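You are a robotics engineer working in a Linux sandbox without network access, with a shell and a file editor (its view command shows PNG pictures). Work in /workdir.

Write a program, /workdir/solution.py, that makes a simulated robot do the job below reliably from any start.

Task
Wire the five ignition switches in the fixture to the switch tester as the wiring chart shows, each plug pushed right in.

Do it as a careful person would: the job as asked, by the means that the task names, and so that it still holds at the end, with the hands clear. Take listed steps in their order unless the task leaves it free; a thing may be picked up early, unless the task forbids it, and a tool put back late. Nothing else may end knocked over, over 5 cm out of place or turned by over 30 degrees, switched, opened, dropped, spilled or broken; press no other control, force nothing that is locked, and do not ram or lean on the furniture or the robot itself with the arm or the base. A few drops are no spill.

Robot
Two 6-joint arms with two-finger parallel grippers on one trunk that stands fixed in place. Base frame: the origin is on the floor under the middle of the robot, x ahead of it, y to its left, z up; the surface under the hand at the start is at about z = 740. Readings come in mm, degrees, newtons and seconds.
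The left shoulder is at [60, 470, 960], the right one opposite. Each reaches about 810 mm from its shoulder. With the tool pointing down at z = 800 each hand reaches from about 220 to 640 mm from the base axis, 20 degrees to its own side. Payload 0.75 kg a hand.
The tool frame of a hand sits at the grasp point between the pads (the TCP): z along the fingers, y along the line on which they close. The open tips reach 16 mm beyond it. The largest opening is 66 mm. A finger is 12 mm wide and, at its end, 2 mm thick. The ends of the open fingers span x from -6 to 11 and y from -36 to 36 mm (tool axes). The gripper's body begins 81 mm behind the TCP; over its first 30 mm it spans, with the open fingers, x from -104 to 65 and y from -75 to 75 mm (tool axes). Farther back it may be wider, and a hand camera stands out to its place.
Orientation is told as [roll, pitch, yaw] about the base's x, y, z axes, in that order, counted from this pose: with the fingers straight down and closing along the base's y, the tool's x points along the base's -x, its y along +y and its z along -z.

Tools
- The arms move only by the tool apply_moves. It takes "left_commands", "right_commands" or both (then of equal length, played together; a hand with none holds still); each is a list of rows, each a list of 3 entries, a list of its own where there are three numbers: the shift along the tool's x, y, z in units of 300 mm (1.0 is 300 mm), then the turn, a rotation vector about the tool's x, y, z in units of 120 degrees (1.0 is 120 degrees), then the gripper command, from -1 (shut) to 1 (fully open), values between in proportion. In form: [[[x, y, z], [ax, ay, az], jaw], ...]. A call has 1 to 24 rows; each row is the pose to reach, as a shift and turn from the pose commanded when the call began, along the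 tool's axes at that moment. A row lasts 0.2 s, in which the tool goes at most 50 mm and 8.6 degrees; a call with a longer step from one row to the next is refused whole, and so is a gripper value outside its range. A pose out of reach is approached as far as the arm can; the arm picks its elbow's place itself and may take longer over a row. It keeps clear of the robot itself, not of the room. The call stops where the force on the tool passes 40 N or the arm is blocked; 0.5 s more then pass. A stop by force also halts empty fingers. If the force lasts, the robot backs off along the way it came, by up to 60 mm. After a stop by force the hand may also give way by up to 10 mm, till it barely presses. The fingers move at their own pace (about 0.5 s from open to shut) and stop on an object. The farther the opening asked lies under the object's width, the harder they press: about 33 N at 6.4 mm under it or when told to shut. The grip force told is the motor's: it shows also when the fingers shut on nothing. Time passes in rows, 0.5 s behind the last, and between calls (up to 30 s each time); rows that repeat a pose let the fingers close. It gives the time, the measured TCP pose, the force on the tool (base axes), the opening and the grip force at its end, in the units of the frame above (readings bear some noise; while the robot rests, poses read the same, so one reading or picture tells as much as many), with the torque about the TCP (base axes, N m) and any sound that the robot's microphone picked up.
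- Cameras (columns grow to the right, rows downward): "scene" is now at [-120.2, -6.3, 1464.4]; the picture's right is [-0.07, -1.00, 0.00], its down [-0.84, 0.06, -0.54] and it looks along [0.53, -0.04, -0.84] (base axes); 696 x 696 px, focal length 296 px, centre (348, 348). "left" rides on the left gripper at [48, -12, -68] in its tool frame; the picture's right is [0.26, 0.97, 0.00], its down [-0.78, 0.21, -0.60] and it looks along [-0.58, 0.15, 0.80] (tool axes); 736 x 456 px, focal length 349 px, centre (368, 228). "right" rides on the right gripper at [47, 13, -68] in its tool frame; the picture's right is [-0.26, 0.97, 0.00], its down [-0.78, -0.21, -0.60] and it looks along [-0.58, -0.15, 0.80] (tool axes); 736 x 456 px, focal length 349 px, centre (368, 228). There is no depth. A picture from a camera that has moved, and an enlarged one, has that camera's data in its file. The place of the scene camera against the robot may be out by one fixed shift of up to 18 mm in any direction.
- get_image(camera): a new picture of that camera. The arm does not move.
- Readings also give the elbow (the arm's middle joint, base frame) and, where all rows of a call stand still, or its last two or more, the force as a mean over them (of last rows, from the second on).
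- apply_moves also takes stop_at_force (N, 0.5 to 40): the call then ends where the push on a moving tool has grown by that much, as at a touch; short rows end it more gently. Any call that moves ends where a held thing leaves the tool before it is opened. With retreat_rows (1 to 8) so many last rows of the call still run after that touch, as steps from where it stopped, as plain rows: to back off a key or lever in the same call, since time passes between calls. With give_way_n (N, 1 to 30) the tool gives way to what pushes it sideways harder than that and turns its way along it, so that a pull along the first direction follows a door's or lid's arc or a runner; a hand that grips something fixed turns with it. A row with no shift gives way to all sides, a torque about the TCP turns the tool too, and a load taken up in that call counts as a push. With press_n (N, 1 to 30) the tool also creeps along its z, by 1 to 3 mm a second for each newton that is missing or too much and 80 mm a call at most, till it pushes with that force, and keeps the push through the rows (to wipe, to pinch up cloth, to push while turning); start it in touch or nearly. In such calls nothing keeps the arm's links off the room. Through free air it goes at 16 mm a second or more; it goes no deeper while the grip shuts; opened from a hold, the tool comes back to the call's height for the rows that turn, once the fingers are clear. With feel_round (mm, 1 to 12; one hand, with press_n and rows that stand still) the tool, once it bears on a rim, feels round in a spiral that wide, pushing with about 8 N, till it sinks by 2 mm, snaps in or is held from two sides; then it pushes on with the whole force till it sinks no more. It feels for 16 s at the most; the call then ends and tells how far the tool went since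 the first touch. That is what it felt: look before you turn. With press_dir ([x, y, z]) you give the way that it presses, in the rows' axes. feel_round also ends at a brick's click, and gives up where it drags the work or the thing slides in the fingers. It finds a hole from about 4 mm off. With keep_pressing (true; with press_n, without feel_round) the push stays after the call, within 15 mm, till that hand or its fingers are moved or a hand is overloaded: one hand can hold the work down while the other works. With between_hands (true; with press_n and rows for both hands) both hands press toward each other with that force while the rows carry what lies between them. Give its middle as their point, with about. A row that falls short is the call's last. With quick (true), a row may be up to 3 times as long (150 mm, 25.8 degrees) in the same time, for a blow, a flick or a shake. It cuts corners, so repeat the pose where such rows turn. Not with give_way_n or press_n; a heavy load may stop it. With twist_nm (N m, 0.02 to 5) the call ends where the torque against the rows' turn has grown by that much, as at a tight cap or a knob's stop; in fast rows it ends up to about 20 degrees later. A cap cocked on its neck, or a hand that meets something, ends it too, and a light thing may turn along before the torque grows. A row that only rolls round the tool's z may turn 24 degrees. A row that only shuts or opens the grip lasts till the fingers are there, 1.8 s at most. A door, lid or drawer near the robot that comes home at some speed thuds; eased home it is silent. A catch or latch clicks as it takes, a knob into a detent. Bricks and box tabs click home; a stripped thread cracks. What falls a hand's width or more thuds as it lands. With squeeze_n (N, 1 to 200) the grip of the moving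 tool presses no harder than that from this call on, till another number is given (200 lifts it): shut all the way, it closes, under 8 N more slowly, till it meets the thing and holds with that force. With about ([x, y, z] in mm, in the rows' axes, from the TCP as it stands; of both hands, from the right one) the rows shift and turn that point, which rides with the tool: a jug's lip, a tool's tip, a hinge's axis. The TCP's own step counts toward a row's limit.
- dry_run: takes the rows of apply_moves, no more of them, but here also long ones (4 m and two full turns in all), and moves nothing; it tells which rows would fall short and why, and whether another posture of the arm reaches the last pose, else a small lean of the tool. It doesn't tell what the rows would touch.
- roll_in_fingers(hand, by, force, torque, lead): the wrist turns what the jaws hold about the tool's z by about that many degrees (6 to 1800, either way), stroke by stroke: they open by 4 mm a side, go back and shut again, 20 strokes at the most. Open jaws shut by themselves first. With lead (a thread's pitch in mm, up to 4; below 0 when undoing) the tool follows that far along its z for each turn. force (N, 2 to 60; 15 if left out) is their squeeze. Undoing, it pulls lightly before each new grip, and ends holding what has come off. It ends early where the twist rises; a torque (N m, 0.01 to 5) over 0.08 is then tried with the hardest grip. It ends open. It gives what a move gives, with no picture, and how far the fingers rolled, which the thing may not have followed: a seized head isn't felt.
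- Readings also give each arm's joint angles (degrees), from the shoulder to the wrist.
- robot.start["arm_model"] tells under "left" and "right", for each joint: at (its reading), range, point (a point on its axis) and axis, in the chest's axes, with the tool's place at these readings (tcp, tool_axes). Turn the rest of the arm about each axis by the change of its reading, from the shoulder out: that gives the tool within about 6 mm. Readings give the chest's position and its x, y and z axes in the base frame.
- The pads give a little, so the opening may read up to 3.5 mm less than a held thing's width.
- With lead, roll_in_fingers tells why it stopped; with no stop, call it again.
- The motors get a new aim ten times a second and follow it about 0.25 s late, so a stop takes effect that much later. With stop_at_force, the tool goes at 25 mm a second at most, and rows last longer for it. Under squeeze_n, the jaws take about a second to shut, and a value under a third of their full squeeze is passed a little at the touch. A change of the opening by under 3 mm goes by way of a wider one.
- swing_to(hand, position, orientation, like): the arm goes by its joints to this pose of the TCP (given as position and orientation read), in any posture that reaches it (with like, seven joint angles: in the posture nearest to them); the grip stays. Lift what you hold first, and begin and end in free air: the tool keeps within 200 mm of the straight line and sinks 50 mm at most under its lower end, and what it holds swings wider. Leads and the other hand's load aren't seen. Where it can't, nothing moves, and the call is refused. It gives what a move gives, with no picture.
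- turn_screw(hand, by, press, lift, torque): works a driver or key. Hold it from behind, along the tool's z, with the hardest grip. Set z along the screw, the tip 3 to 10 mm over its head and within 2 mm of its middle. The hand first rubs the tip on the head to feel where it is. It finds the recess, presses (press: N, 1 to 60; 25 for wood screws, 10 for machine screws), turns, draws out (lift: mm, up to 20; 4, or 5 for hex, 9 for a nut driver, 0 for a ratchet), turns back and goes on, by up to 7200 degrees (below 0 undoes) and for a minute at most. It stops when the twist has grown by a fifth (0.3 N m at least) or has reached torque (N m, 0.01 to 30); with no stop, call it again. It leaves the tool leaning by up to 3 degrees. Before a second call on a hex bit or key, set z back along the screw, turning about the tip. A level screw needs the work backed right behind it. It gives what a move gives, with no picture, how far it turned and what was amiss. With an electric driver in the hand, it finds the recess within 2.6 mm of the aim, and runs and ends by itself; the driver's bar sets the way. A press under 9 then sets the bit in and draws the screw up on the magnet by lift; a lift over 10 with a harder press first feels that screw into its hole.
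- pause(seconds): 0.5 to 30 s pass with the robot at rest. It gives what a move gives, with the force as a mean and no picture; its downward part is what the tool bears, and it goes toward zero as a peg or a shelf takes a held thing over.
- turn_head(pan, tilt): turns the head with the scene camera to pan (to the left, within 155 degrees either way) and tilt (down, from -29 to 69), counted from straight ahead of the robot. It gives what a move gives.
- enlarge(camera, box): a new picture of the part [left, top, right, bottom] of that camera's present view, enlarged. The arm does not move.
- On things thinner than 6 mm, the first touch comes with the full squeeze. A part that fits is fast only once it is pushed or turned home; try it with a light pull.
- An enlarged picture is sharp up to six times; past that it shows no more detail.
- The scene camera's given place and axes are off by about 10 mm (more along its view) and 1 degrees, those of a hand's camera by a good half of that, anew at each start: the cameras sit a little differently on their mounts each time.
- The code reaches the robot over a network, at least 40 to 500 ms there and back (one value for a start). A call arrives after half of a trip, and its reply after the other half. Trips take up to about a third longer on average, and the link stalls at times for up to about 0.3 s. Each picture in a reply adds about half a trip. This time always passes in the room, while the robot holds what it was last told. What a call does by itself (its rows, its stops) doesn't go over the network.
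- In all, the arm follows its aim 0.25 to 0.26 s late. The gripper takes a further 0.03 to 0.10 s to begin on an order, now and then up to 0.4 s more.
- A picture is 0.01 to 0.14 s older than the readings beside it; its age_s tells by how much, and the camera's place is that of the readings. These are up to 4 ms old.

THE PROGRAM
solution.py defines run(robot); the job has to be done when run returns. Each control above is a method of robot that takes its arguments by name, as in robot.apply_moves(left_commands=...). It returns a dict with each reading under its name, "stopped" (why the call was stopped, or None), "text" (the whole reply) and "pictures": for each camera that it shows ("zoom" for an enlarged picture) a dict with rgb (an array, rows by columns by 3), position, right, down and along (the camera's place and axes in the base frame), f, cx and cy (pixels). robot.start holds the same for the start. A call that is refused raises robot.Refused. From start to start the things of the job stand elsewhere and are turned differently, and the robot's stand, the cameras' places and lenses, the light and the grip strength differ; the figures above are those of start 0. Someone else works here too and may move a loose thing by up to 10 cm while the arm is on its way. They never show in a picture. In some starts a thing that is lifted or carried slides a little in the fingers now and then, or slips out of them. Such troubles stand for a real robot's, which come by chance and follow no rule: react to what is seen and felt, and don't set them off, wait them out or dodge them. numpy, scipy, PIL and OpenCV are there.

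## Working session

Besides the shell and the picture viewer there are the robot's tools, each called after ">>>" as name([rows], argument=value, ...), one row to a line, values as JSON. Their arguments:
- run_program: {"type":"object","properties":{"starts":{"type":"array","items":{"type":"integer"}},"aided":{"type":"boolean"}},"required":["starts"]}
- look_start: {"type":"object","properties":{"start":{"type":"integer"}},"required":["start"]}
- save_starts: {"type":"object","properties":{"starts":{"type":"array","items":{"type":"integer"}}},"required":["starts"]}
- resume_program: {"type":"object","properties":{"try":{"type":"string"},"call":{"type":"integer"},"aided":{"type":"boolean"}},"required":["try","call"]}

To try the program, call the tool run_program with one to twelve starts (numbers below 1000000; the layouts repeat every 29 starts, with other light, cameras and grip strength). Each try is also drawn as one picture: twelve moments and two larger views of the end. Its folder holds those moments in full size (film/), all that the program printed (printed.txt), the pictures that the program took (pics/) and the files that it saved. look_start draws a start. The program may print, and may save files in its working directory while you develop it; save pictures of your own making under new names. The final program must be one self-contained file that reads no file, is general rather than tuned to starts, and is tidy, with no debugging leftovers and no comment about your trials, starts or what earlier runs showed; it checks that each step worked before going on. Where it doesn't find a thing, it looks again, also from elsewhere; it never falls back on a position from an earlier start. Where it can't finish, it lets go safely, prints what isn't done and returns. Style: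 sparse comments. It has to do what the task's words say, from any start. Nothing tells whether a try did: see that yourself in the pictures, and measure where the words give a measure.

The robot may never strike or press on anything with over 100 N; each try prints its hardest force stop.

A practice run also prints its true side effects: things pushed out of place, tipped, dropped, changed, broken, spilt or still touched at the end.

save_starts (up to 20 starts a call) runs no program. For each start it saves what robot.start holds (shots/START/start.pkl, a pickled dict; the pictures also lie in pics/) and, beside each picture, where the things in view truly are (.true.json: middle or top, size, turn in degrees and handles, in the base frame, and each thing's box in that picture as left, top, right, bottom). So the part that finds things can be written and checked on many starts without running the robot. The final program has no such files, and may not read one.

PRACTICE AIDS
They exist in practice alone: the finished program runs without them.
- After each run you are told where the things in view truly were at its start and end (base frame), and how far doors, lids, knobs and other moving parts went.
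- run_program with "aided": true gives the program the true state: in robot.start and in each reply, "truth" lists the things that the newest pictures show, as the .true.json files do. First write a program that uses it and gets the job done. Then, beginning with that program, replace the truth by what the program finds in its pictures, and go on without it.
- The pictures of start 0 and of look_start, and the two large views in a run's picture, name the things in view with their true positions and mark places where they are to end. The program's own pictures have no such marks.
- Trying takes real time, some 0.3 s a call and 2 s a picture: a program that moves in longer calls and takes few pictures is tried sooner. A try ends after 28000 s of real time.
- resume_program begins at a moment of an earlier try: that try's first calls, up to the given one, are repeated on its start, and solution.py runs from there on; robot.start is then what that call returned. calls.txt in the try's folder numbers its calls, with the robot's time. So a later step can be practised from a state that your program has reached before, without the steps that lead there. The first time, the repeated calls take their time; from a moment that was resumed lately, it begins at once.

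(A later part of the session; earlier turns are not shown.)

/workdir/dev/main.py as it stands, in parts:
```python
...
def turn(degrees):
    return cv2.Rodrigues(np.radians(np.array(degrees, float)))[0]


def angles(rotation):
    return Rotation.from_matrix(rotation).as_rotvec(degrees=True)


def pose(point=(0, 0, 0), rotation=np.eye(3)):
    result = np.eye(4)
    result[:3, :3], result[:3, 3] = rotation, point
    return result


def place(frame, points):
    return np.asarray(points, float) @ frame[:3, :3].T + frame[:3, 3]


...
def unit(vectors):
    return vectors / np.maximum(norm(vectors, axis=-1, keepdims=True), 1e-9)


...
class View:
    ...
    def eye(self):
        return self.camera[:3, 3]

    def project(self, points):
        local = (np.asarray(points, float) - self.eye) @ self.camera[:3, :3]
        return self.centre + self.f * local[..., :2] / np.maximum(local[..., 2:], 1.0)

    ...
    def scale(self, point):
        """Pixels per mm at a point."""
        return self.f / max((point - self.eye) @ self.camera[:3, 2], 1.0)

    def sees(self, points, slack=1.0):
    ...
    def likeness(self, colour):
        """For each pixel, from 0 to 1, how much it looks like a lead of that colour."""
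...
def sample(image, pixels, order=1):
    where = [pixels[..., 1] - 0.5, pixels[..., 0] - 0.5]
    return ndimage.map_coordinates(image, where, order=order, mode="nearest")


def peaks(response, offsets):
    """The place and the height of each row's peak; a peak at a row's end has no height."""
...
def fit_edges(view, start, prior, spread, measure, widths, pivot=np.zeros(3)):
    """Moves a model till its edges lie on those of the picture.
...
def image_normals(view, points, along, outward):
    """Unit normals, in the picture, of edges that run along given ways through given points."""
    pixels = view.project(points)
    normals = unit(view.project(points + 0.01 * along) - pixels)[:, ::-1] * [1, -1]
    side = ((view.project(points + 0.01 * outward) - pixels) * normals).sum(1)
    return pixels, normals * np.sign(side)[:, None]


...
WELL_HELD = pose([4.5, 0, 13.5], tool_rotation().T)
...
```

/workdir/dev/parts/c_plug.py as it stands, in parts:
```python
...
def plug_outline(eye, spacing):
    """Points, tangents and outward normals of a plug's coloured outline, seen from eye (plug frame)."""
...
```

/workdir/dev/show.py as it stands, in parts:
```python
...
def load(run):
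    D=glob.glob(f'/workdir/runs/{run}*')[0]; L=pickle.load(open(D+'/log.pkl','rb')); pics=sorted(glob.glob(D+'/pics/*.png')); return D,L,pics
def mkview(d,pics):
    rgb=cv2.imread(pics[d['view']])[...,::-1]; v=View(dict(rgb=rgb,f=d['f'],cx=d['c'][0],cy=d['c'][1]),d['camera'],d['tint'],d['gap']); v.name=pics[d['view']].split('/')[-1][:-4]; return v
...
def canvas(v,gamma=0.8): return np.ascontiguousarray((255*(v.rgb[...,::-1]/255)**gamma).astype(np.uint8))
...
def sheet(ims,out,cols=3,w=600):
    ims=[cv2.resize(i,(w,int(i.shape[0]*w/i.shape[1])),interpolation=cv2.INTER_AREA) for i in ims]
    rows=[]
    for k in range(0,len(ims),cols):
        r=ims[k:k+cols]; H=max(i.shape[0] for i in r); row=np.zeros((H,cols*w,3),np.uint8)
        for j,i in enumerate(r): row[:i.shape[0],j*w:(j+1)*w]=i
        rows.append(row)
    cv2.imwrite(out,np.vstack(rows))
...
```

View /workdir/view/a.png

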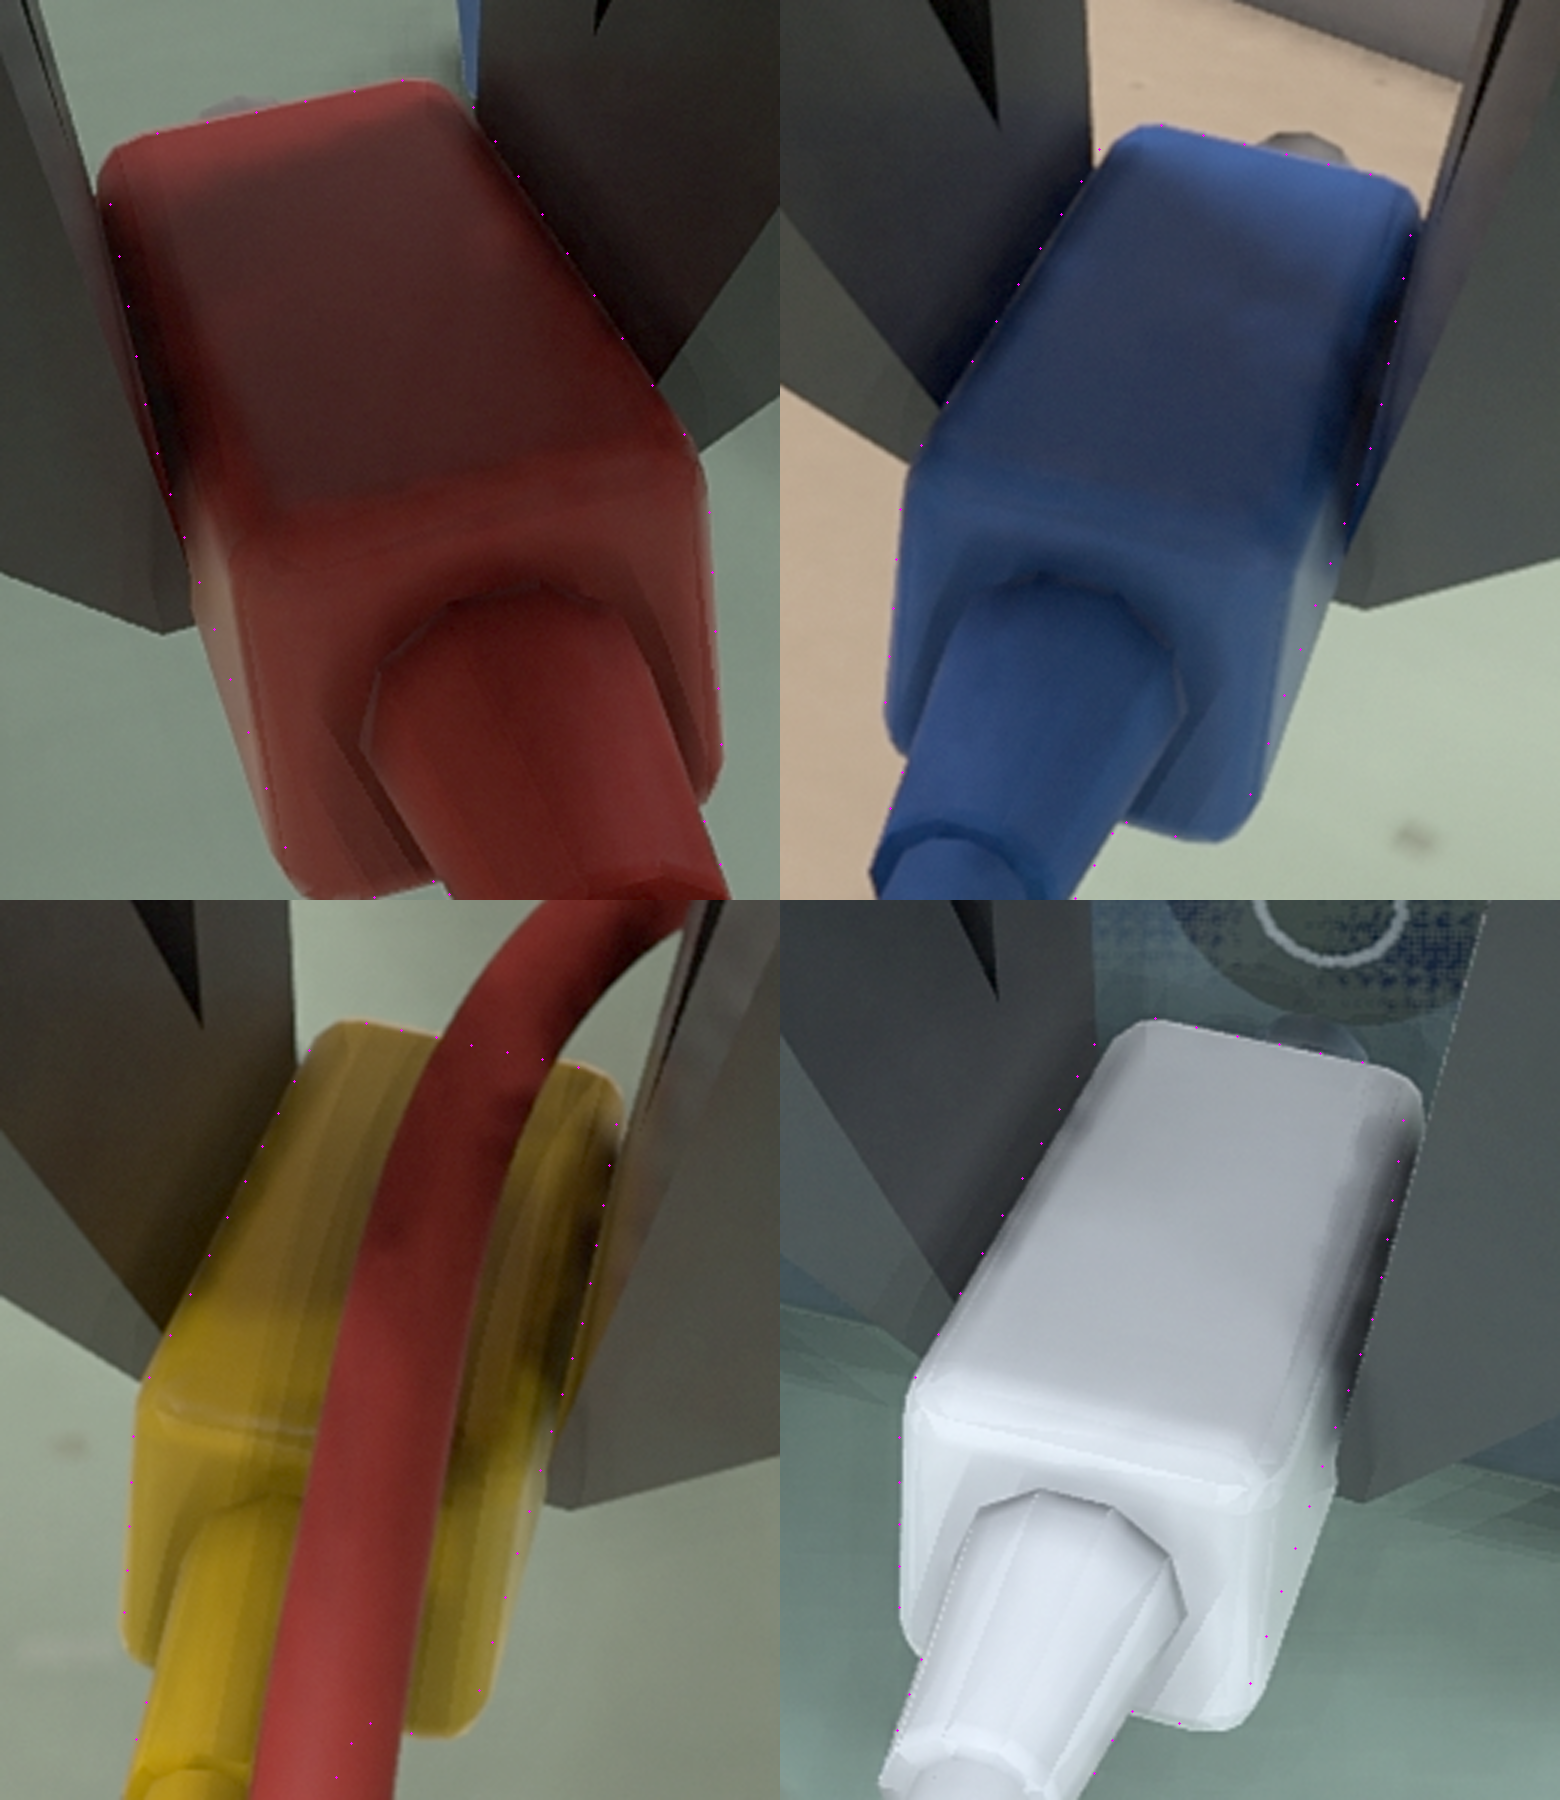

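```bash
cd /workdir/dev; cat > h2.py <<'EOF'
from show import *
import pickle
out=pickle.load(open('plugs.pkl','rb'))
def V(o):
    v=mkview(dict(o['d'],view=0),[o['file']]); return v
def fit2(view,colour,start,prior,spread,widths=(2.5,1.5,0.8,0.4)):
    like=view.likeness(colour); scale=view.scale(start[:3,3]); spacing=0.5
    logs=np.log(view.rgb+25)
    def measure(frame,width):
        points,along,outward=M.plug_outline(place(inv(frame),view.eye),spacing)
        seen=view.sees(place(frame,points),0.8)
        points,along,outward=points[seen],along[seen],outward[seen]
        pixels,normals=image_normals(view,place(frame,points),along@frame[:3,:3].T,outward@frame[:3,:3].T)
        offsets=np.arange(-(width*scale+3),width*scale+3,0.5)
        line=pixels[:,None]+offsets[:,None]*normals[:,None]
        change=norm([ndimage.gaussian_filter1d(sample(logs[...,k],line),2,order=1,mode='nearest') for k in range(3)],axis=0)
        n=normals[:,None]
        inside=np.max([sample(like,line-max(2,d*scale)*n) for d in (0.5,1.5,3)],0)
        outside=sample(like,line+max(2.5,0.6*scale)*n)
        gate=np.clip(inside,0,1)*(1-0.8*outside)
        found,height=peaks(np.minimum(change,0.1+0.1*change)*gate,offsets)
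        good=height>0.008
        return points[good],(pixels+found[:,None]*normals)[good],normals[good],max(0.15*scale,0.4)
    frame,agree=fit_edges(view,start,prior,spread,measure,widths)
    return frame,len(agree)*spacing
if __name__=='__main__':
    H=[o for o in out if o['held'] and o['run'].startswith('011')]
    for i,o in enumerate(H):
        v=V(o); f,n=fit2(v,o['colour'],o['start'],o['prior'],[5,2,5,1.5,10,1.5])
        g=o['res'][0]
        print(i,o['run'][-1],o['file'][-12:-9],o['colour'][:3],'L' if v.eye[1]<0 else 'R',np.round(g[:3,3],1),round(angles(WELL_HELD[:3,:3].T@g[:3,:3])[1],1),o['res'][1],'|',np.round(f[:3,3],1),np.round(angles(WELL_HELD[:3,:3].T@f[:3,:3]),1),n)
EOF
python h2.py
```

```text
0 0 043 yel L [ 3.4  0.9 23.9] -0.9 37.5 | [ 3.8  0.8 22.5] [2.6 2.1 0.6] 35.5
1 0 063 whi L [ 2.4  0.5 16.7] 0.3 27.0 | [ 2.   0.6 17.8] [-2.1 -1.8 -0.7] 34.0
2 0 068 whi L [ 0.7  1.7 20.9] -8.1 36.5 | [ 3.   0.4 15.8] [-0.2 -1.5 -0.1] 45.0
3 0 088 red L [ 5.5  1.1 13.9] -3.1 40.0 | [ 6.3  0.4 12. ] [-0.2 -0.2  0.8] 48.5
4 0 093 red L [ 5.9  0.6 12.8] -2.1 44.0 | [ 5.8  0.6 12.8] [-0.4 -1.6  0.6] 47.0
5 0 115 red R [ 5.5 -1.  13.2] -1.9 37.0 | [ 5.9 -0.6 12.4] [-0.1 -0.6  0.2] 44.5
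6 0 120 red R [ 6.  -0.6 12.3] -0.2 42.5 | [ 6.  -0.5 12.4] [ 1.  -0.5  0.1] 40.0
7 0 141 blu L [ 5.5  1.1 13.1] 0.3 32.5 | [ 6.2  0.6 11.4] [-0.   2.6 -1.5] 48.0
8 0 146 blu L [ 6.   0.8 12.1] 0.6 44.5 | [ 5.5  0.8 12.9] [-1.1  0.  -1.5] 38.5
9 0 168 blu R [ 4.7 -0.8 13.1] -1.3 35.5 | [ 5.1 -0.5 12.2] [ 0.8 -0.   0.4] 44.5
10 0 173 blu R [ 4.7 -0.8 12.9] -0.5 42.5 | [ 5.  -0.6 12.5] [ 1.3 -0.3  0.1] 44.0
11 0 179 blu R [ 4.8 -0.8 12.9] -0.7 43.0 | [ 5.2 -0.4 12. ] [ 1.2 -0.1  0.2] 47.5
12 0 208 gre L [ 3.5  0.7 15.3] -1.2 38.0 | [ 3.7  0.3 13.3] [ 0.5 -5.6 -0.4] 47.0
13 0 212 gre L [ 2.4  1.3 17.9] -3.6 42.5 | [ 3.4  0.7 15.5] [-0.3 -0.3  1.2] 40.5
14 0 236 gre R [ 5.4 -1.3 13.9] -3.3 35.0 | [ 6.5 -0.5 11.6] [ 0.7 -0.1  0.6] 47.0
15 0 240 gre R [ 5.8 -0.8 12.9] -0.8 44.0 | [ 6.  -0.7 12.4] [-0.2 -0.1 -0.3] 49.0
16 0 261 yel R [ 5.6 -0.8 13.4] -1.0 38.0 | [ 5.9 -0.6 12.8] [ 0.2 -0.  -0.1] 42.5
17 0 265 yel R [ 6.  -0.6 12.4] 0.6 42.0 | [ 6.3 -0.4 11.8] [0.7 2.1 0.2] 47.0
18 0 272 yel R [ 5.9 -0.7 12.7] 0.2 40.5 | [ 6.2 -0.4 12.1] [1.4 0.7 0.6] 45.5
19 0 323 yel L [ 7.   1.6 17.7] 8.0 25.0 | [ 8.3  0.8 17.5] [-0.8  4.6  0.1] 27.0
20 0 346 yel L [ 4.1  0.9 15.7] -3.4 26.0 | [ 3.   1.  16.1] [-0.3  2.  -0.6] 28.0
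21 0 351 yel L [ 5.1  0.6 13.5] -2.4 34.0 | [ 5.1  0.6 13.3] [ 0.7 -2.3  0.7] 44.0
22 0 394 whi L [-3.7  2.3 26.4] -4.7 39.0 | [ 0.6  0.4 18.3] [1.4 1.4 0.8] 39.5
23 1 043 whi L [ 5.1  1.2 21.2] -4.2 35.0 | [ 6.   0.7 19.2] [ 3.8 -0.8  0.6] 46.0
24 1 063 blu L [ 3.7  0.5 14.1] 0.2 42.0 | [ 3.4  0.6 14.7] [-2.3 -0.4 -0.8] 39.0
25 1 068 blu L [ 3.8  0.5 14. ] -0.2 39.5 | [ 3.1  0.8 15.2] [-3.4 -1.6 -0.4] 34.0
26 1 092 blu R [ 5.2 -0.5 13.2] -0.2 45.0 | [ 5.4 -0.5 12.9] [-0.7  0.3  0.3] 52.0
27 1 097 blu R [ 5.2 -0.5 13.3] -0.1 50.0 | [ 5.3 -0.5 13. ] [-0.3  0.5 -0.2] 51.0
28 1 120 red R [ 5.7 -0.4 12.2] -0.4 45.0 | [ 5.7 -0.4 12.1] [-0.9 -0.1 -0.8] 44.0
29 1 125 red R [ 5.7 -0.4 12.4] -0.4 45.5 | [ 5.1 -0.2 11.8] [-1.4 -7.1  0.6] 46.0
30 1 148 red L [ 3.3  2.1 16.3] -7.0 34.0 | [ 5.8  0.5 11.6] [-1.  -0.9  0.7] 46.5
31 1 153 red L [ 5.3  0.7 12.2] -2.0 49.0 | [ 5.3  0.6 12.2] [-0.8 -1.9  0.5] 49.0
32 1 159 red L [ 5.5  0.6 11.9] -1.9 49.5 | [ 5.3  0.7 12.3] [-1.5 -2.3  0.1] 47.0
33 1 180 gre R [ 4.  -0.7 13.4] -1.6 37.5 | [ 4.3 -0.6 12.8] [ 0.  -0.7  0.7] 49.0
34 1 185 gre R [ 4.3 -0.6 13. ] -0.6 46.5 | [ 4.4 -0.5 12.7] [ 0.4 -0.2 -0. ] 49.0
35 1 191 gre R [ 4.3 -0.6 13. ] -1.0 48.0 | [ 4.4 -0.5 12.5] [ 0.4 -0.7  0.2] 47.0
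36 1 212 gre L [ 4.3  2.3 16. ] -4.4 33.5 | [ 6.4  0.7 12. ] [-0.7  0.2 -1.2] 45.5
37 1 217 gre L [ 6.1  0.8 12.7] 0.1 37.5 | [ 6.1  0.8 12.8] [-1.6 -0.1 -0.9] 38.0
38 1 238 whi L [ 5.5  0.6 12.5] -0.3 34.0 | [ 5.4  0.7 12.4] [-0.3 -0.2 -0.2] 43.5
39 1 242 whi L [ 3.2  2.5 17.2] -11.5 38.0 | [ 5.8  0.5 12.7] [-0.7 -6.5 -1. ] 50.0
40 1 254 whi L [ 4.6  1.4 14.9] -9.1 32.5 | [ 5.8  0.5 12.8] [-0.6 -6.5 -0.7] 50.0
41 1 279 whi R [ 3.9 -1.3 14. ] -1.8 35.0 | [ 4.7 -0.7 12.9] [ 0.3 -1.3 -0. ] 44.0
42 1 283 whi R [ 5.6 -0.3 11.7] -1.3 48.0 | [ 5.7 -0.2 11.5] [ 0.4 -1.  -0. ] 48.0
43 1 305 whi L [ 3.1  0.7 11.7] -4.6 44.5 | [ 3.2  0.7 11.6] [-0.1 -5.3 -2.4] 46.5
44 1 309 whi L [ 4.   0.6 10.7] -4.6 50.0 | [ 4.1  0.5 10.5] [ 0.6 -4.5 -1.8] 48.5
45 4 044 yel L [ 2.4  0.7 14.8] -2.8 52.0 | [ 2.2  0.9 15. ] [ 1.2 -2.7  0.7] 58.5
46 4 049 yel L [ 2.4  0.9 14.8] -4.5 53.5 | [ 2.5  0.8 14.4] [ 1.7 -3.7  0.7] 55.5
47 4 075 yel R [ 3.7 -0.3 12.5] -0.9 50.5 | [ 3.6 -0.2 12.6] [ 0.5 -0.7 -0.7] 43.0
48 4 080 yel R [ 4.2 -0.1 11.3] 0.2 43.0 | [ 4.1 -0.1 11.5] [ 1.2  0.1 -0.8] 43.5
49 4 104 blu L [ 4.9  1.8 15. ] -2.5 35.0 | [ 6.   0.6 12.6] [-0.9  0.4 -0.1] 52.0
50 4 108 blu L [ 6.   0.5 12.4] 0.2 50.0 | [ 5.9  0.6 12.8] [-1.4  0.4  0.2] 51.5
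51 4 114 blu L [ 5.4  1.3 14. ] -2.6 42.5 | [ 5.9  0.6 12.7] [-1.9 -0.2 -0.1] 52.0
52 4 137 blu R [ 4.1 -0.4 12.8] -0.1 45.0 | [ 4.2 -0.4 12.6] [ 0.   0.4 -0. ] 44.0
53 4 142 blu R [ 4.2 -0.3 12.6] 0.6 46.0 | [ 3.8  0.  11.3] [-0.8 -7.1  1.4] 42.0
54 4 165 red R [ 2.9 -0.4 12.9] -1.3 46.5 | [ 3.  -0.4 12.5] [-1.  -0.5  0.3] 46.5
55 4 170 red R [ 3.1 -0.3 12.7] -0.3 47.5 | [ 3.2 -0.2 12.3] [-1.1  0.4  0. ] 46.5
56 4 193 red L [ 5.9  0.7 13. ] -0.4 42.5 | [ 6.   0.6 12.6] [-0.6  0.3  0.2] 48.0
57 4 197 red L [ 5.2  1.3 14.1] -2.0 37.0 | [ 5.9  0.6 12.6] [-0.1 -0.2  0.3] 51.5
58 4 219 whi L [ 1.4  3.7 21. ] -11.3 21.0 | [ 3.5  0.8 12.8] [ 2.1 -9.4 -1.4] 42.0
59 4 237 gre L [ 5.1  1.3 13.7] -4.5 37.5 | [ 5.8  0.5 11.8] [-0.4 -0.8  0.7] 50.5
60 4 241 gre L [ 4.8  1.5 14. ] -3.4 36.5 | [ 5.6  0.6 12.2] [-0.5 -0.9  0.9] 53.0
61 4 264 gre R [ 4.6 -0.2 12.2] -1.1 40.0 | [ 4.7 -0.2 11.8] [-1.1 -0.3 -0.5] 39.5
62 4 268 gre R [ 4.5 -0.2 12.2] -0.5 48.5 | [ 4.   0.2 10.3] [-2.4 -7.2  0.4] 42.5
63 4 288 whi L [ 1.9  3.4 19.1] -6.7 32.0 | [ 5.1  0.3 12.1] [ 1.1 -4.4 -1.4] 41.5
64 4 293 whi L [ 4.1  2.  15.9] -5.6 35.5 | [ 5.6  0.4 12.5] [-1.  -0.5 -0.2] 53.5
65 4 300 whi L [ 4.   2.1 16.2] -6.4 38.5 | [ 5.6  0.4 12.5] [-0.9 -0.4 -0.2] 54.0
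66 4 307 whi L [ 3.9  2.2 16. ] -4.6 33.5 | [ 5.6  0.4 12.4] [-0.9 -0.5 -0.2] 53.5
67 4 331 whi R [ 4.  -0.4 13.3] 0.2 34.0 | [ 4.6 -0.1 12. ] [ 0.1  1.6 -0.1] 43.5
68 4 335 whi R [ 4.4 -0.2 12.5] 0.0 43.5 | [ 4.6 -0.1 12.1] [ 0.3  0.3 -0.1] 47.5
```

```bash
cd /workdir/dev; cat > h3.py <<'EOF'
from h2 import *
chart={'red':(0,1),'yellow':(1,0),'green':(2,3),'blue':(3,4),'white':(4,2)}
rows=[];ims=[]
for run in ('011_start0','011_start1','011_start4'):
    D,L,pics=load(run)
    for name,a,k,r,t in L:
        if name!='fit' or a[1]['gap'] is None or len(r[1])<250: continue
        p=a[0]['panel']; side=0 if p['light'] else 1
        v=None
        for c,s in chart.items():
            if s[side] in p['taken']:
                v=v or mkview(a[1],pics)
                seat=r[0]@pose(SOCKETS[s[side]]+[-13,0,0])
                if not v.sees(place(seat,CORNERS*1.3),1).all(): continue
                f,n=fit2(v,c,seat,seat,[8,8,8,4,4,4],(1.5,0.8,0.4))
                d=inv(seat)@f; ray=unit(seat[:3,3]-v.eye); dist=norm(seat[:3,3]-v.eye)
                print(run[-1],v.name,c,side,n,np.round(d[:3,3],1),np.round(angles(d[:3,:3]),1),'dist %.0f'%dist,'ratio %.3f'%(norm(f[:3,3]-v.eye)/dist))
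                if n>45: rows.append(np.r_[d[:3,3],angles(d[:3,:3]),100*(norm(f[:3,3]-v.eye)/dist-1)])
print(np.round(np.median(rows,0),2),np.std(rows,0))
EOF
python h3.py
```

```text
0 144_left yellow 1 0.0 [0. 0. 0.] [-0.  0.  0.] dist 239 ratio 1.000
0 210_left yellow 1 0.0 [-0. -0.  0.] [0. 0. 0.] dist 213 ratio 1.000
0 210_left green 1 0.0 [-0.  0.  0.] [0. 0. 0.] dist 183 ratio 1.000
0 238_right white 0 22.0 [-10.5   7.2  14.3] [-3.2 -6.8  2. ] dist 171 ratio 0.889
0 263_right yellow 0 0.0 [ 0. -0.  0.] [-0. -0. -0.] dist 171 ratio 1.000
0 348_left yellow 1 0.0 [0. 0. 0.] [-0.  0. -0.] dist 195 ratio 1.000
0 348_left white 1 0.0 [0. 0. 0.] [-0.  0. -0.] dist 188 ratio 1.000
1 123_right white 0 13.0 [-13.6  21.4  15.9] [-6.1 -2.2  3.2] dist 223 ratio 0.866
1 183_right white 0 21.0 [-15.7  10.3  19.3] [-3.  -0.5  1. ] dist 167 ratio 0.840
1 214_left yellow 1 0.0 [0. 0. 0.] [-0. -0. -0.] dist 210 ratio 1.000
1 214_left green 1 0.0 [-0.  0.  0.] [-0. -0. -0.] dist 181 ratio 1.000
1 240_left green 1 0.0 [0. 0. 0.] [-0. -0. -0.] dist 184 ratio 1.000
1 240_left white 1 0.0 [-0.  0.  0.] [-0. -0. -0.] dist 207 ratio 1.000
1 281_right yellow 0 0.0 [-0. -0.  0.] [0. 0. 0.] dist 165 ratio 1.000
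1 281_right blue 0 0.0 [-0.  0.  0.] [0. 0. 0.] dist 172 ratio 1.000
1 281_right white 0 13.0 [-11.8  13.8  14.8] [-6.2 -5.7  3.3] dist 196 ratio 0.880
1 307_left green 1 0.0 [-0.  0.  0.] [ 0. -0.  0.] dist 185 ratio 1.000
1 307_left white 1 0.0 [ 0. -0.  0.] [ 0. -0.  0.] dist 206 ratio 1.000
4 106_left red 1 0.0 [-0.  0.  0.] [ 0. -0. -0.] dist 192 ratio 1.000
4 168_right red 0 0.0 [ 0.  0. -0.] [0. 0. 0.] dist 164 ratio 1.000
4 168_right white 0 17.5 [-11.5  18.7  14.2] [-4.4 -3.5  1.5] dist 223 ratio 0.883
4 239_left red 1 0.0 [-0.  0.  0.] [-0.  0.  0.] dist 170 ratio 1.000
4 239_left yellow 1 0.0 [-0.  0.  0.] [-0.  0.  0.] dist 195 ratio 1.000
4 239_left green 1 0.0 [0. 0. 0.] [-0.  0.  0.] dist 161 ratio 1.000
4 266_right white 0 23.0 [-9.   6.5 13.4] [  1.7 -14.3   5.7] dist 170 ratio 0.898
4 333_right blue 0 0.0 [0. 0. 0.] [-0.  0. -0.] dist 172 ratio 1.000
4 333_right white 0 22.0 [-11.9  13.9  15.8] [-4.5 -8.4  2.9] dist 194 ratio 0.876
nan nan
numpy/_core/fromnumeric.py:3860: RuntimeWarning: Mean of empty slice.
  return _methods._mean(a, axis=axis, dtype=dtype,
numpy/_core/_methods.py:144: RuntimeWarning: invalid value encountered in scalar divide
  ret = ret.dtype.type(ret / rcount)
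numpy/_core/_methods.py:222: RuntimeWarning: Degrees of freedom <= 0 for slice
  ret = _var(a, axis=axis, dtype=dtype, out=out, ddof=ddof,
numpy/_core/_methods.py:180: RuntimeWarning: invalid value encountered in divide
  arrmean = um.true_divide(arrmean, div, out=arrmean,
numpy/_core/_methods.py:214: RuntimeWarning: invalid value encountered in scalar divide
  ret = ret.dtype.type(ret / rcount)
```

```bash
cd /workdir/dev; sed -i "s/side=0 if p\['light'\] else 1/side=1 if p['light'] else 0/" h3.py; python h3.py
```

```text
0 144_left red 0 61.0 [ 1.5 -0.8  1.1] [-16.6  -3.7  -4.6] dist 239 ratio 0.998
0 210_left red 0 66.0 [ 0.1 -2.2  2.5] [15.8 -8.7 -5.9] dist 213 ratio 0.987
0 210_left blue 0 68.5 [ 2.2 -0.6 -1.5] [0.5 2.5 0.3] dist 183 ratio 1.014
0 238_right blue 1 73.5 [ 5.6 -2.8 -5.7] [-1.7 -2.2  1.2] dist 171 ratio 1.049
0 263_right red 1 69.0 [ 5.9 -2.3 -6.1] [-1.2 -2.5  1. ] dist 171 ratio 1.051
0 348_left red 0 41.5 [-2.  -2.5  5.5] [14.3  2.6 -2.2] dist 195 ratio 0.969
0 348_left green 0 67.0 [ 5.8 -1.7 -6.2] [ 2.2 -3.1  1.1] dist 188 ratio 1.046
1 123_right blue 1 59.5 [0.1 2.5 1.9] [15.8 -0.5  0.3] dist 223 ratio 0.988
1 183_right blue 1 72.5 [ 5.1 -2.5 -5. ] [-1.9 -2.4  1. ] dist 167 ratio 1.045
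1 214_left red 0 78.0 [ 5.6  4.8 -5.3] [ 2.  -1.7 -1.7] dist 210 ratio 1.043
1 214_left blue 0 69.5 [ 3.6 -1.1 -3.3] [-0.  -1.8  0.9] dist 181 ratio 1.028
1 240_left green 0 72.0 [ 9.2  8.5 -8.8] [ 1.4 -5.9 -5.3] dist 207 ratio 1.074
1 240_left blue 0 70.0 [ 1.9  0.6 -1.4] [0.7 0.5 0.1] dist 184 ratio 1.013
1 281_right red 1 71.0 [ 5.4  2.  -5.4] [-1.4 -2.8 -1.8] dist 165 ratio 1.048
1 281_right green 1 73.0 [ 5.4 -2.6 -5.5] [-1.9 -1.9  0.5] dist 172 ratio 1.047
1 281_right blue 1 75.5 [ 6.5 -6.2 -6.7] [-2.5 -5.1  4.1] dist 196 ratio 1.057
1 307_left green 0 67.5 [ 8.7  7.8 -9.5] [ 4.1 -7.6 -5.3] dist 206 ratio 1.073
1 307_left blue 0 59.5 [-0.7 -1.7  3.5] [  5.  -12.4  -4.7] dist 185 ratio 0.981
4 106_left yellow 0 74.5 [ 3.4  3.8 -4. ] [-2.7 -3.4 -2.2] dist 192 ratio 1.034
4 168_right yellow 1 63.0 [ 4.7  2.7 -6.8] [16.2 -4.4  0.8] dist 164 ratio 1.053
4 168_right blue 1 57.0 [0.3 2.1 1.6] [16.6 -0.4 -0. ] dist 223 ratio 0.990
4 239_left red 0 77.0 [ 5.   5.3 -5.1] [ 8.5 -3.1 -1.7] dist 195 ratio 1.046
4 239_left yellow 0 78.0 [ 1.1  0.6 -1.2] [ 0.8 -1.1 -0.1] dist 170 ratio 1.010
4 239_left blue 0 70.5 [ 3.7 -1.2 -3.6] [ 1.9 -2.8  0.8] dist 161 ratio 1.032
4 266_right blue 1 72.5 [ 5.1 -2.4 -5.4] [-2.2 -2.5  0.6] dist 170 ratio 1.046
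4 333_right green 1 72.0 [ 5.4 -2.4 -5.9] [-2.3 -3.4  0.5] dist 172 ratio 1.049
4 333_right blue 1 73.0 [ 6.5 -5.9 -6.7] [-3.9 -5.7  4. ] dist 194 ratio 1.057
[ 5.05 -0.93 -5.25  0.59 -2.81  0.27  4.55] [2.56611243 3.64152154 3.47739965 7.28853942 2.95936017 2.62678901
 2.62513161]
```

```bash
cd /workdir/dev; grep -A12 '"red plug"' ../shots/0/pics/000_scene.true.json | tr -d ' \n' | cut -c1-400; echo; cat > h4.py <<'EOF'
from h2 import *
chart={'red':(0,1),'yellow':(1,0),'green':(2,3),'blue':(3,4),'white':(4,2)}
data=[]
def edges(view,colour,frame,width=0.8):
    cap={}
    def fe(view,start,prior,spread,measure,widths,pivot=None):
        cap['m']=measure(frame,width); return start,[]
    import h2
    old=h2.fit_edges; h2.fit_edges=fe; fit2(view,colour,frame,frame,[1]*6); h2.fit_edges=old
    return cap['m']
for run in ('011_start0','011_start1','011_start4'):
    D,L,pics=load(run)
    for name,a,k,r,t in L:
        if name!='fit' or a[1]['gap'] is None or len(r[1])<250: continue
        p=a[0]['panel']; side=1 if p['light'] else 0
        v=None
        for c,s in chart.items():
            if s[side] in p['taken']:
                v=v or mkview(a[1],pics)
                seat=r[0]@pose(SOCKETS[s[side]]+[-13,0,0])
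                if not v.sees(place(seat,CORNERS*1.3),1).all(): continue
                f,n=fit2(v,c,seat,seat,[8,8,8,4,4,4],(1.5,0.8,0.4))
                if n>66 and abs(angles(inv(seat)[:3,:3]@f[:3,:3])[0])<9 and side==1: data.append((v,c,seat,f))
ims=[]
for v,c,seat,f in data[:6]:
    u=v.project(seat[:3,3]).astype(int); im=canvas(v,0.7); s=6
    x0,y0=max(u[0]-45,0),max(u[1]-50,0)
    big=cv2.resize(im[y0:y0+100,x0:x0+90],None,fx=s,fy=s,interpolation=cv2.INTER_CUBIC)
    P=place(seat,plug_outline(place(inv(seat),v.eye),1.5)[0])
    for u in (v.project(P)-[x0,y0])*s: cv2.circle(big,(int(u[0]),int(u[1])),1,(255,0,255),-1)
    ims.append(np.ascontiguousarray(big[::-1,::-1]))
sheet(ims,'/workdir/view/a.png',3,540)
EOF
python h4.py
```

```text
{"time_s":0.0,"things":[{"name":"redlead","centre":[388.0,70.0,743.0],"corners":[[393.0,-181.0,746.0],[382.0,321.0,746.0],[382.0,321.0,746.0],[393.0,-181.0,746.0]],"top_z":747.0,"box":[216,322,390,338]},{"name":"redplug","centre":[382.0,342.0,746.0],"size":[13.0,13.0,46.0],"yaw":-105.0,"tilt":90,"foot_top_z":[740.0,753.0],"box":[199,335,216,341]},{"name":"redplug","centre":[394.0,-202.0,746.0],"si
```

View /workdir/view/a.png

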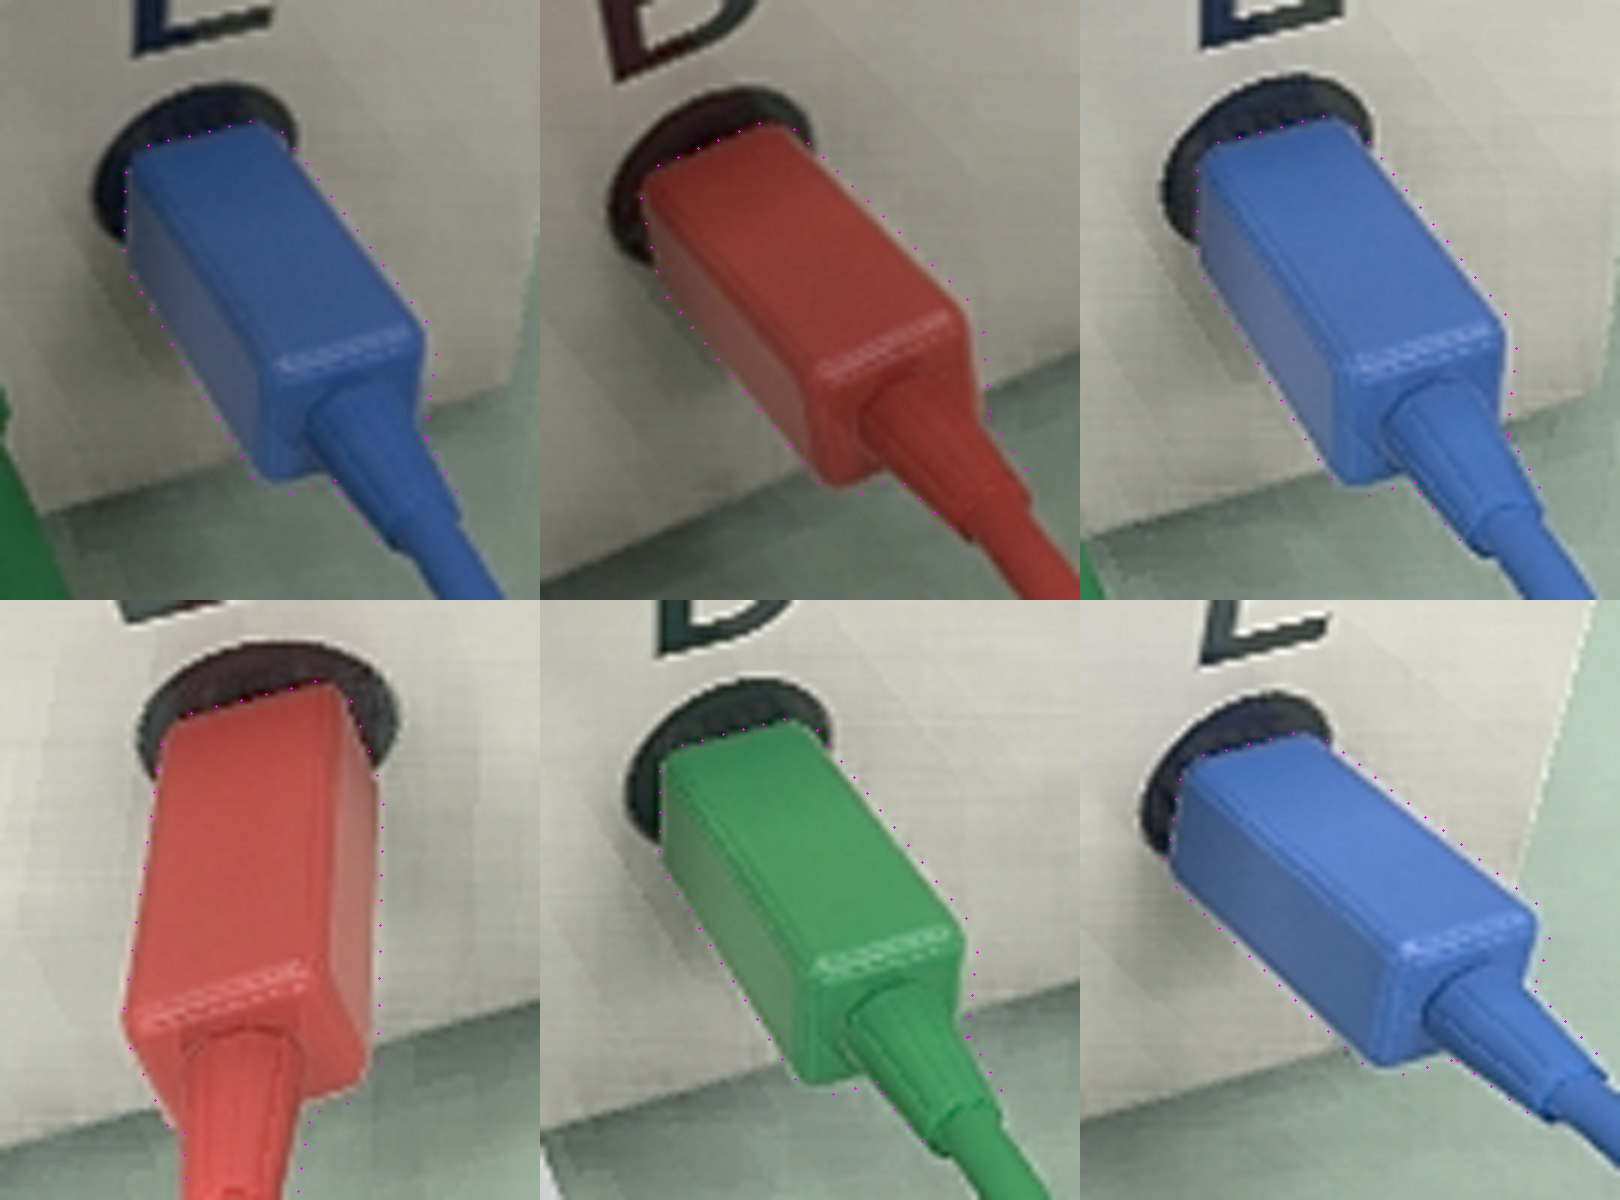

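```bash
cd /workdir/dev; cat > h5.py <<'EOF'
exec(open('h4.py').read().split('ims=[]')[0])
items=[]
def rays(v,px):
    flat=(px-v.centre)/v.f; return unit(np.c_[flat,np.ones(len(flat))]@v.camera[:3,:3].T)
for v,c,seat,f in data:
    P,px,n,_=edges(v,c,f,0.4); items.append(('seat',v.eye,rays(v,px),P,seat,f))
H=[o for o in out if o['held'] and o['run'].startswith('011')]
for o in H:
    v=V(o); f,n=fit2(v,o['colour'],o['start'],o['prior'],[5,2,5,1.5,10,1.5])
    if n>=47 and abs(angles(WELL_HELD[:3,:3].T@f[:3,:3])[1])<3:
        P,px,nn,_=edges(v,o['colour'],f,0.4); items.append(('held',v.eye,rays(v,px),P,pose(f[:3,3]*[1,0,1],WELL_HELD[:3,:3]),f))
print(len(items))
T=np.linspace(-8,8,41)
def res(item,g,x):
    kind,eye,R,P,base,f=item
    hx,hy,rr,r1,r2,gap=g
    fr=base@pose(x[:3]+([13-hx-gap,0,0] if kind=='seat' else np.zeros(3)),turn(x[3:]))
    b=inv(fr); e=place(b,eye); d=R@b[:3,:3].T
    t0=((P*[hx/13,hy/6.5,hy/6.5]-e)*d).sum(1)
    Q=e+(t0[:,None]+T)[...,None]*d[:,None]
    q=np.abs(Q)-(np.array([hx,hy,hy])-rr); body=(norm(q.clip(0),axis=-1)+q.max(-1).clip(None,0)-rr)
    sl=norm(Q[...,1:],axis=-1)-(r1+(r2-r1)*(-Q[...,0]-hx)/10)
    isS=(P[:,0]<-13.4)&(norm(P[:,1:],axis=1)<4.3)
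    return np.where(isS,sl.min(1),body.min(1))
def inner(item,g,x0):
    s=np.array([0.01,0.15,0.15,10,0.7,0.7]) if item[0]=='seat' else np.array([20,3,20,1.5,10,1.5])
    return s
N=len(items)
def full(z):
    g=z[:6]; r=[]
    for i,it in enumerate(items):
        x=z[6+6*i:12+6*i]; r+= [res(it,g,x)/0.1, 3*x/inner(it,g,x)]
    return np.concatenate(r)
z=np.r_[12.5,6.25,1.2,3.9,2.9,0.1,np.zeros(6*N)]
from scipy.sparse import lil_matrix
sp=lil_matrix((len(full(z)),len(z))); k=0
for i,it in enumerate(items):
    n=len(it[2])+6; sp[k:k+n,:6]=1; sp[k:k+n,6+6*i:12+6*i]=1; k+=n
for loss in ('soft_l1','cauchy'):
    s=least_squares(full,z,jac_sparsity=sp,loss=loss,max_nfev=40,x_scale=1.0); z=s.x; print(np.round(z[:6],2).tolist(),np.median(np.abs(s.fun)))
for i,it in enumerate(items):
    x=z[6+6*i:12+6*i]; print(it[0],'L' if it[1][1]<0 else 'R',np.round((it[4]@pose(x[:3]))[:3,3] if it[0]=='held' else x[:3],2).tolist(),np.round(x[3:],1).tolist(),round(float(np.median(np.abs(res(it,z[:6],x)))),3))
EOF
python h5.py
```

```text
36
[12.95, 6.39, 1.97, 3.95, 2.64, -0.52] 0.4414778279958975
[12.95, 6.39, 2.0, 3.91, 2.65, -0.51] 0.4139994317976903
seat R [-0.0, 0.09, 0.01] [-0.7, -0.2, 0.1] 0.048
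seat R [-0.0, 0.23, -0.17] [-0.6, -0.1, -0.0] 0.066
seat R [0.0, 0.05, -0.08] [-0.6, -1.0, 0.3] 0.036
seat R [0.0, 0.25, 0.04] [-1.7, -0.6, -1.1] 0.046
seat R [-0.0, 0.13, -0.08] [-0.9, -0.3, -0.3] 0.053
seat R [-0.0, 0.04, -0.05] [0.1, -1.2, 0.6] 0.054
seat R [-0.0, 0.2, -0.0] [-1.1, -0.8, -0.1] 0.044
seat R [-0.0, 0.2, -0.34] [-1.7, -1.3, -0.5] 0.049
seat R [0.0, 0.13, 0.06] [-0.9, -2.0, 0.9] 0.057
held L [7.87, -0.01, 8.6] [0.0, 0.2, 1.1] 0.047
held L [7.41, 0.12, 9.3] [0.2, -1.1, 0.9] 0.07
held L [7.8, 0.13, 7.87] [0.1, 3.2, -1.0] 0.04
held R [6.8, 0.01, 9.04] [0.9, 0.6, -0.3] 0.036
held R [8.1, -0.01, 8.64] [0.3, 0.8, 0.0] 0.035
held R [7.73, -0.16, 9.29] [-0.3, 0.7, -0.7] 0.057
held R [8.04, 0.14, 8.55] [-0.0, 3.1, -0.3] 0.042
held R [6.91, -0.1, 10.09] [-0.8, 0.8, -0.0] 0.047
held R [6.84, -0.1, 10.2] [-0.6, 0.9, -0.5] 0.052
held L [7.56, -0.09, 8.23] [-0.4, -0.7, 1.1] 0.061
held L [7.48, -0.05, 8.39] [-0.9, -1.0, 0.7] 0.063
held R [6.13, -0.07, 9.52] [0.0, 0.4, 0.1] 0.038
held R [6.07, -0.12, 9.74] [-0.2, 0.5, -0.4] 0.045
held R [6.0, -0.09, 9.67] [-0.1, -0.2, -0.2] 0.066
held R [7.32, 0.17, 8.57] [0.0, -0.2, -0.5] 0.016
held L [3.79, 0.29, 11.71] [1.9, -1.3, 1.1] 0.06
held L [7.33, 0.04, 9.56] [-0.5, 1.5, 0.4] 0.039
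held L [7.23, 0.06, 9.75] [-0.9, 1.4, 0.7] 0.068
held L [7.3, 0.03, 9.63] [-1.7, 0.8, 0.5] 0.041
held L [7.34, 0.02, 9.5] [-0.2, 1.5, 0.8] 0.04
held L [7.18, 0.05, 9.56] [0.2, 0.8, 0.8] 0.043
held L [7.13, -0.01, 8.82] [-0.2, 0.2, 1.2] 0.039
held L [7.01, 0.06, 9.12] [-0.3, 0.3, 1.4] 0.056
held L [6.93, -0.12, 9.44] [-0.5, 0.7, 0.4] 0.019
held L [6.96, -0.14, 9.41] [-0.4, 0.8, 0.4] 0.021
held L [6.96, -0.13, 9.43] [-0.4, 0.7, 0.3] 0.017
held R [6.03, 0.17, 9.32] [0.1, 0.6, -0.5] 0.018
```

```bash
cd /workdir/dev
cat > k1.py <<'EOF'
from show import *
rows={'left':[],'right':[]}
for run in ('011_start0','011_start1','011_start4'):
    D,L,pics=load(run); last=None; R=[]
    for name,a,k,r,t in L:
        if name=='call' and a=='apply_moves': last=r
        if name=='play' and last is not None and not last['stopped']:
            s=a[0]; J=r['J']; W=np.r_[last[s+'_contact_force'],last[s+'_moment']]
            tau=(J[:3].T@W[:3])/np.radians(1)/1000+J[3:].T@W[3:]
            R.append(np.r_[r['aim']-r['joints'],tau])
    R=np.array(R)
    print(run,len(R))
    for j in range(6):
        p=np.polyfit(R[:,j],R[:,6+j],1); print('  ',j,np.round(p,3).tolist(),'resid',np.round(np.std(R[:,6+j]-np.polyval(p,R[:,j])),3),'range',np.round(np.percentile(R[:,j],[1,10,50,90,99]),2).tolist())
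EOF
python k1.py
```

```text
011_start0 230
   0 [-0.668, 0.089] resid 0.687 range [-2.1, -0.53, -0.17, 0.4, 1.08]
   1 [-0.914, -0.538] resid 0.988 range [-1.51, -1.06, 0.14, 0.71, 1.17]
   2 [-2.108, 0.169] resid 1.741 range [-1.47, -0.68, -0.07, 0.58, 1.18]
   3 [-0.34, 0.035] resid 0.309 range [-1.4, -0.62, -0.11, 0.34, 0.86]
   4 [-1.728, 0.234] resid 1.152 range [-1.53, -0.83, -0.11, 0.64, 1.41]
   5 [-0.063, 0.001] resid 0.073 range [-0.97, -0.54, 0.13, 0.61, 1.26]
011_start1 185
   0 [-0.446, -0.006] resid 0.547 range [-1.6, -0.49, -0.15, 0.32, 0.79]
   1 [-0.932, -0.193] resid 1.048 range [-1.42, -0.99, 0.27, 0.69, 0.85]
   2 [-2.466, 0.621] resid 1.91 range [-1.03, -0.71, -0.16, 0.55, 1.15]
   3 [-0.217, 0.081] resid 0.269 range [-1.19, -0.6, -0.13, 0.33, 0.67]
   4 [-2.16, 0.41] resid 1.224 range [-1.61, -0.72, -0.13, 0.31, 1.15]
   5 [-0.066, 0.021] resid 0.058 range [-0.84, -0.44, 0.07, 0.58, 0.89]
011_start4 199
   0 [-0.403, 0.016] resid 0.439 range [-1.15, -0.59, -0.19, 0.31, 0.87]
   1 [-0.854, -0.242] resid 0.912 range [-1.23, -0.78, 0.24, 0.66, 0.96]
   2 [-2.926, 0.463] resid 1.588 range [-1.28, -0.78, -0.11, 0.46, 0.9]
   3 [-0.205, 0.085] resid 0.246 range [-1.02, -0.52, -0.11, 0.27, 0.58]
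   4 [-1.877, 0.383] resid 1.102 range [-1.72, -0.74, -0.18, 0.38, 0.98]
   5 [-0.038, 0.009] resid 0.053 range [-0.8, -0.51, 0.03, 0.5, 0.86]
```

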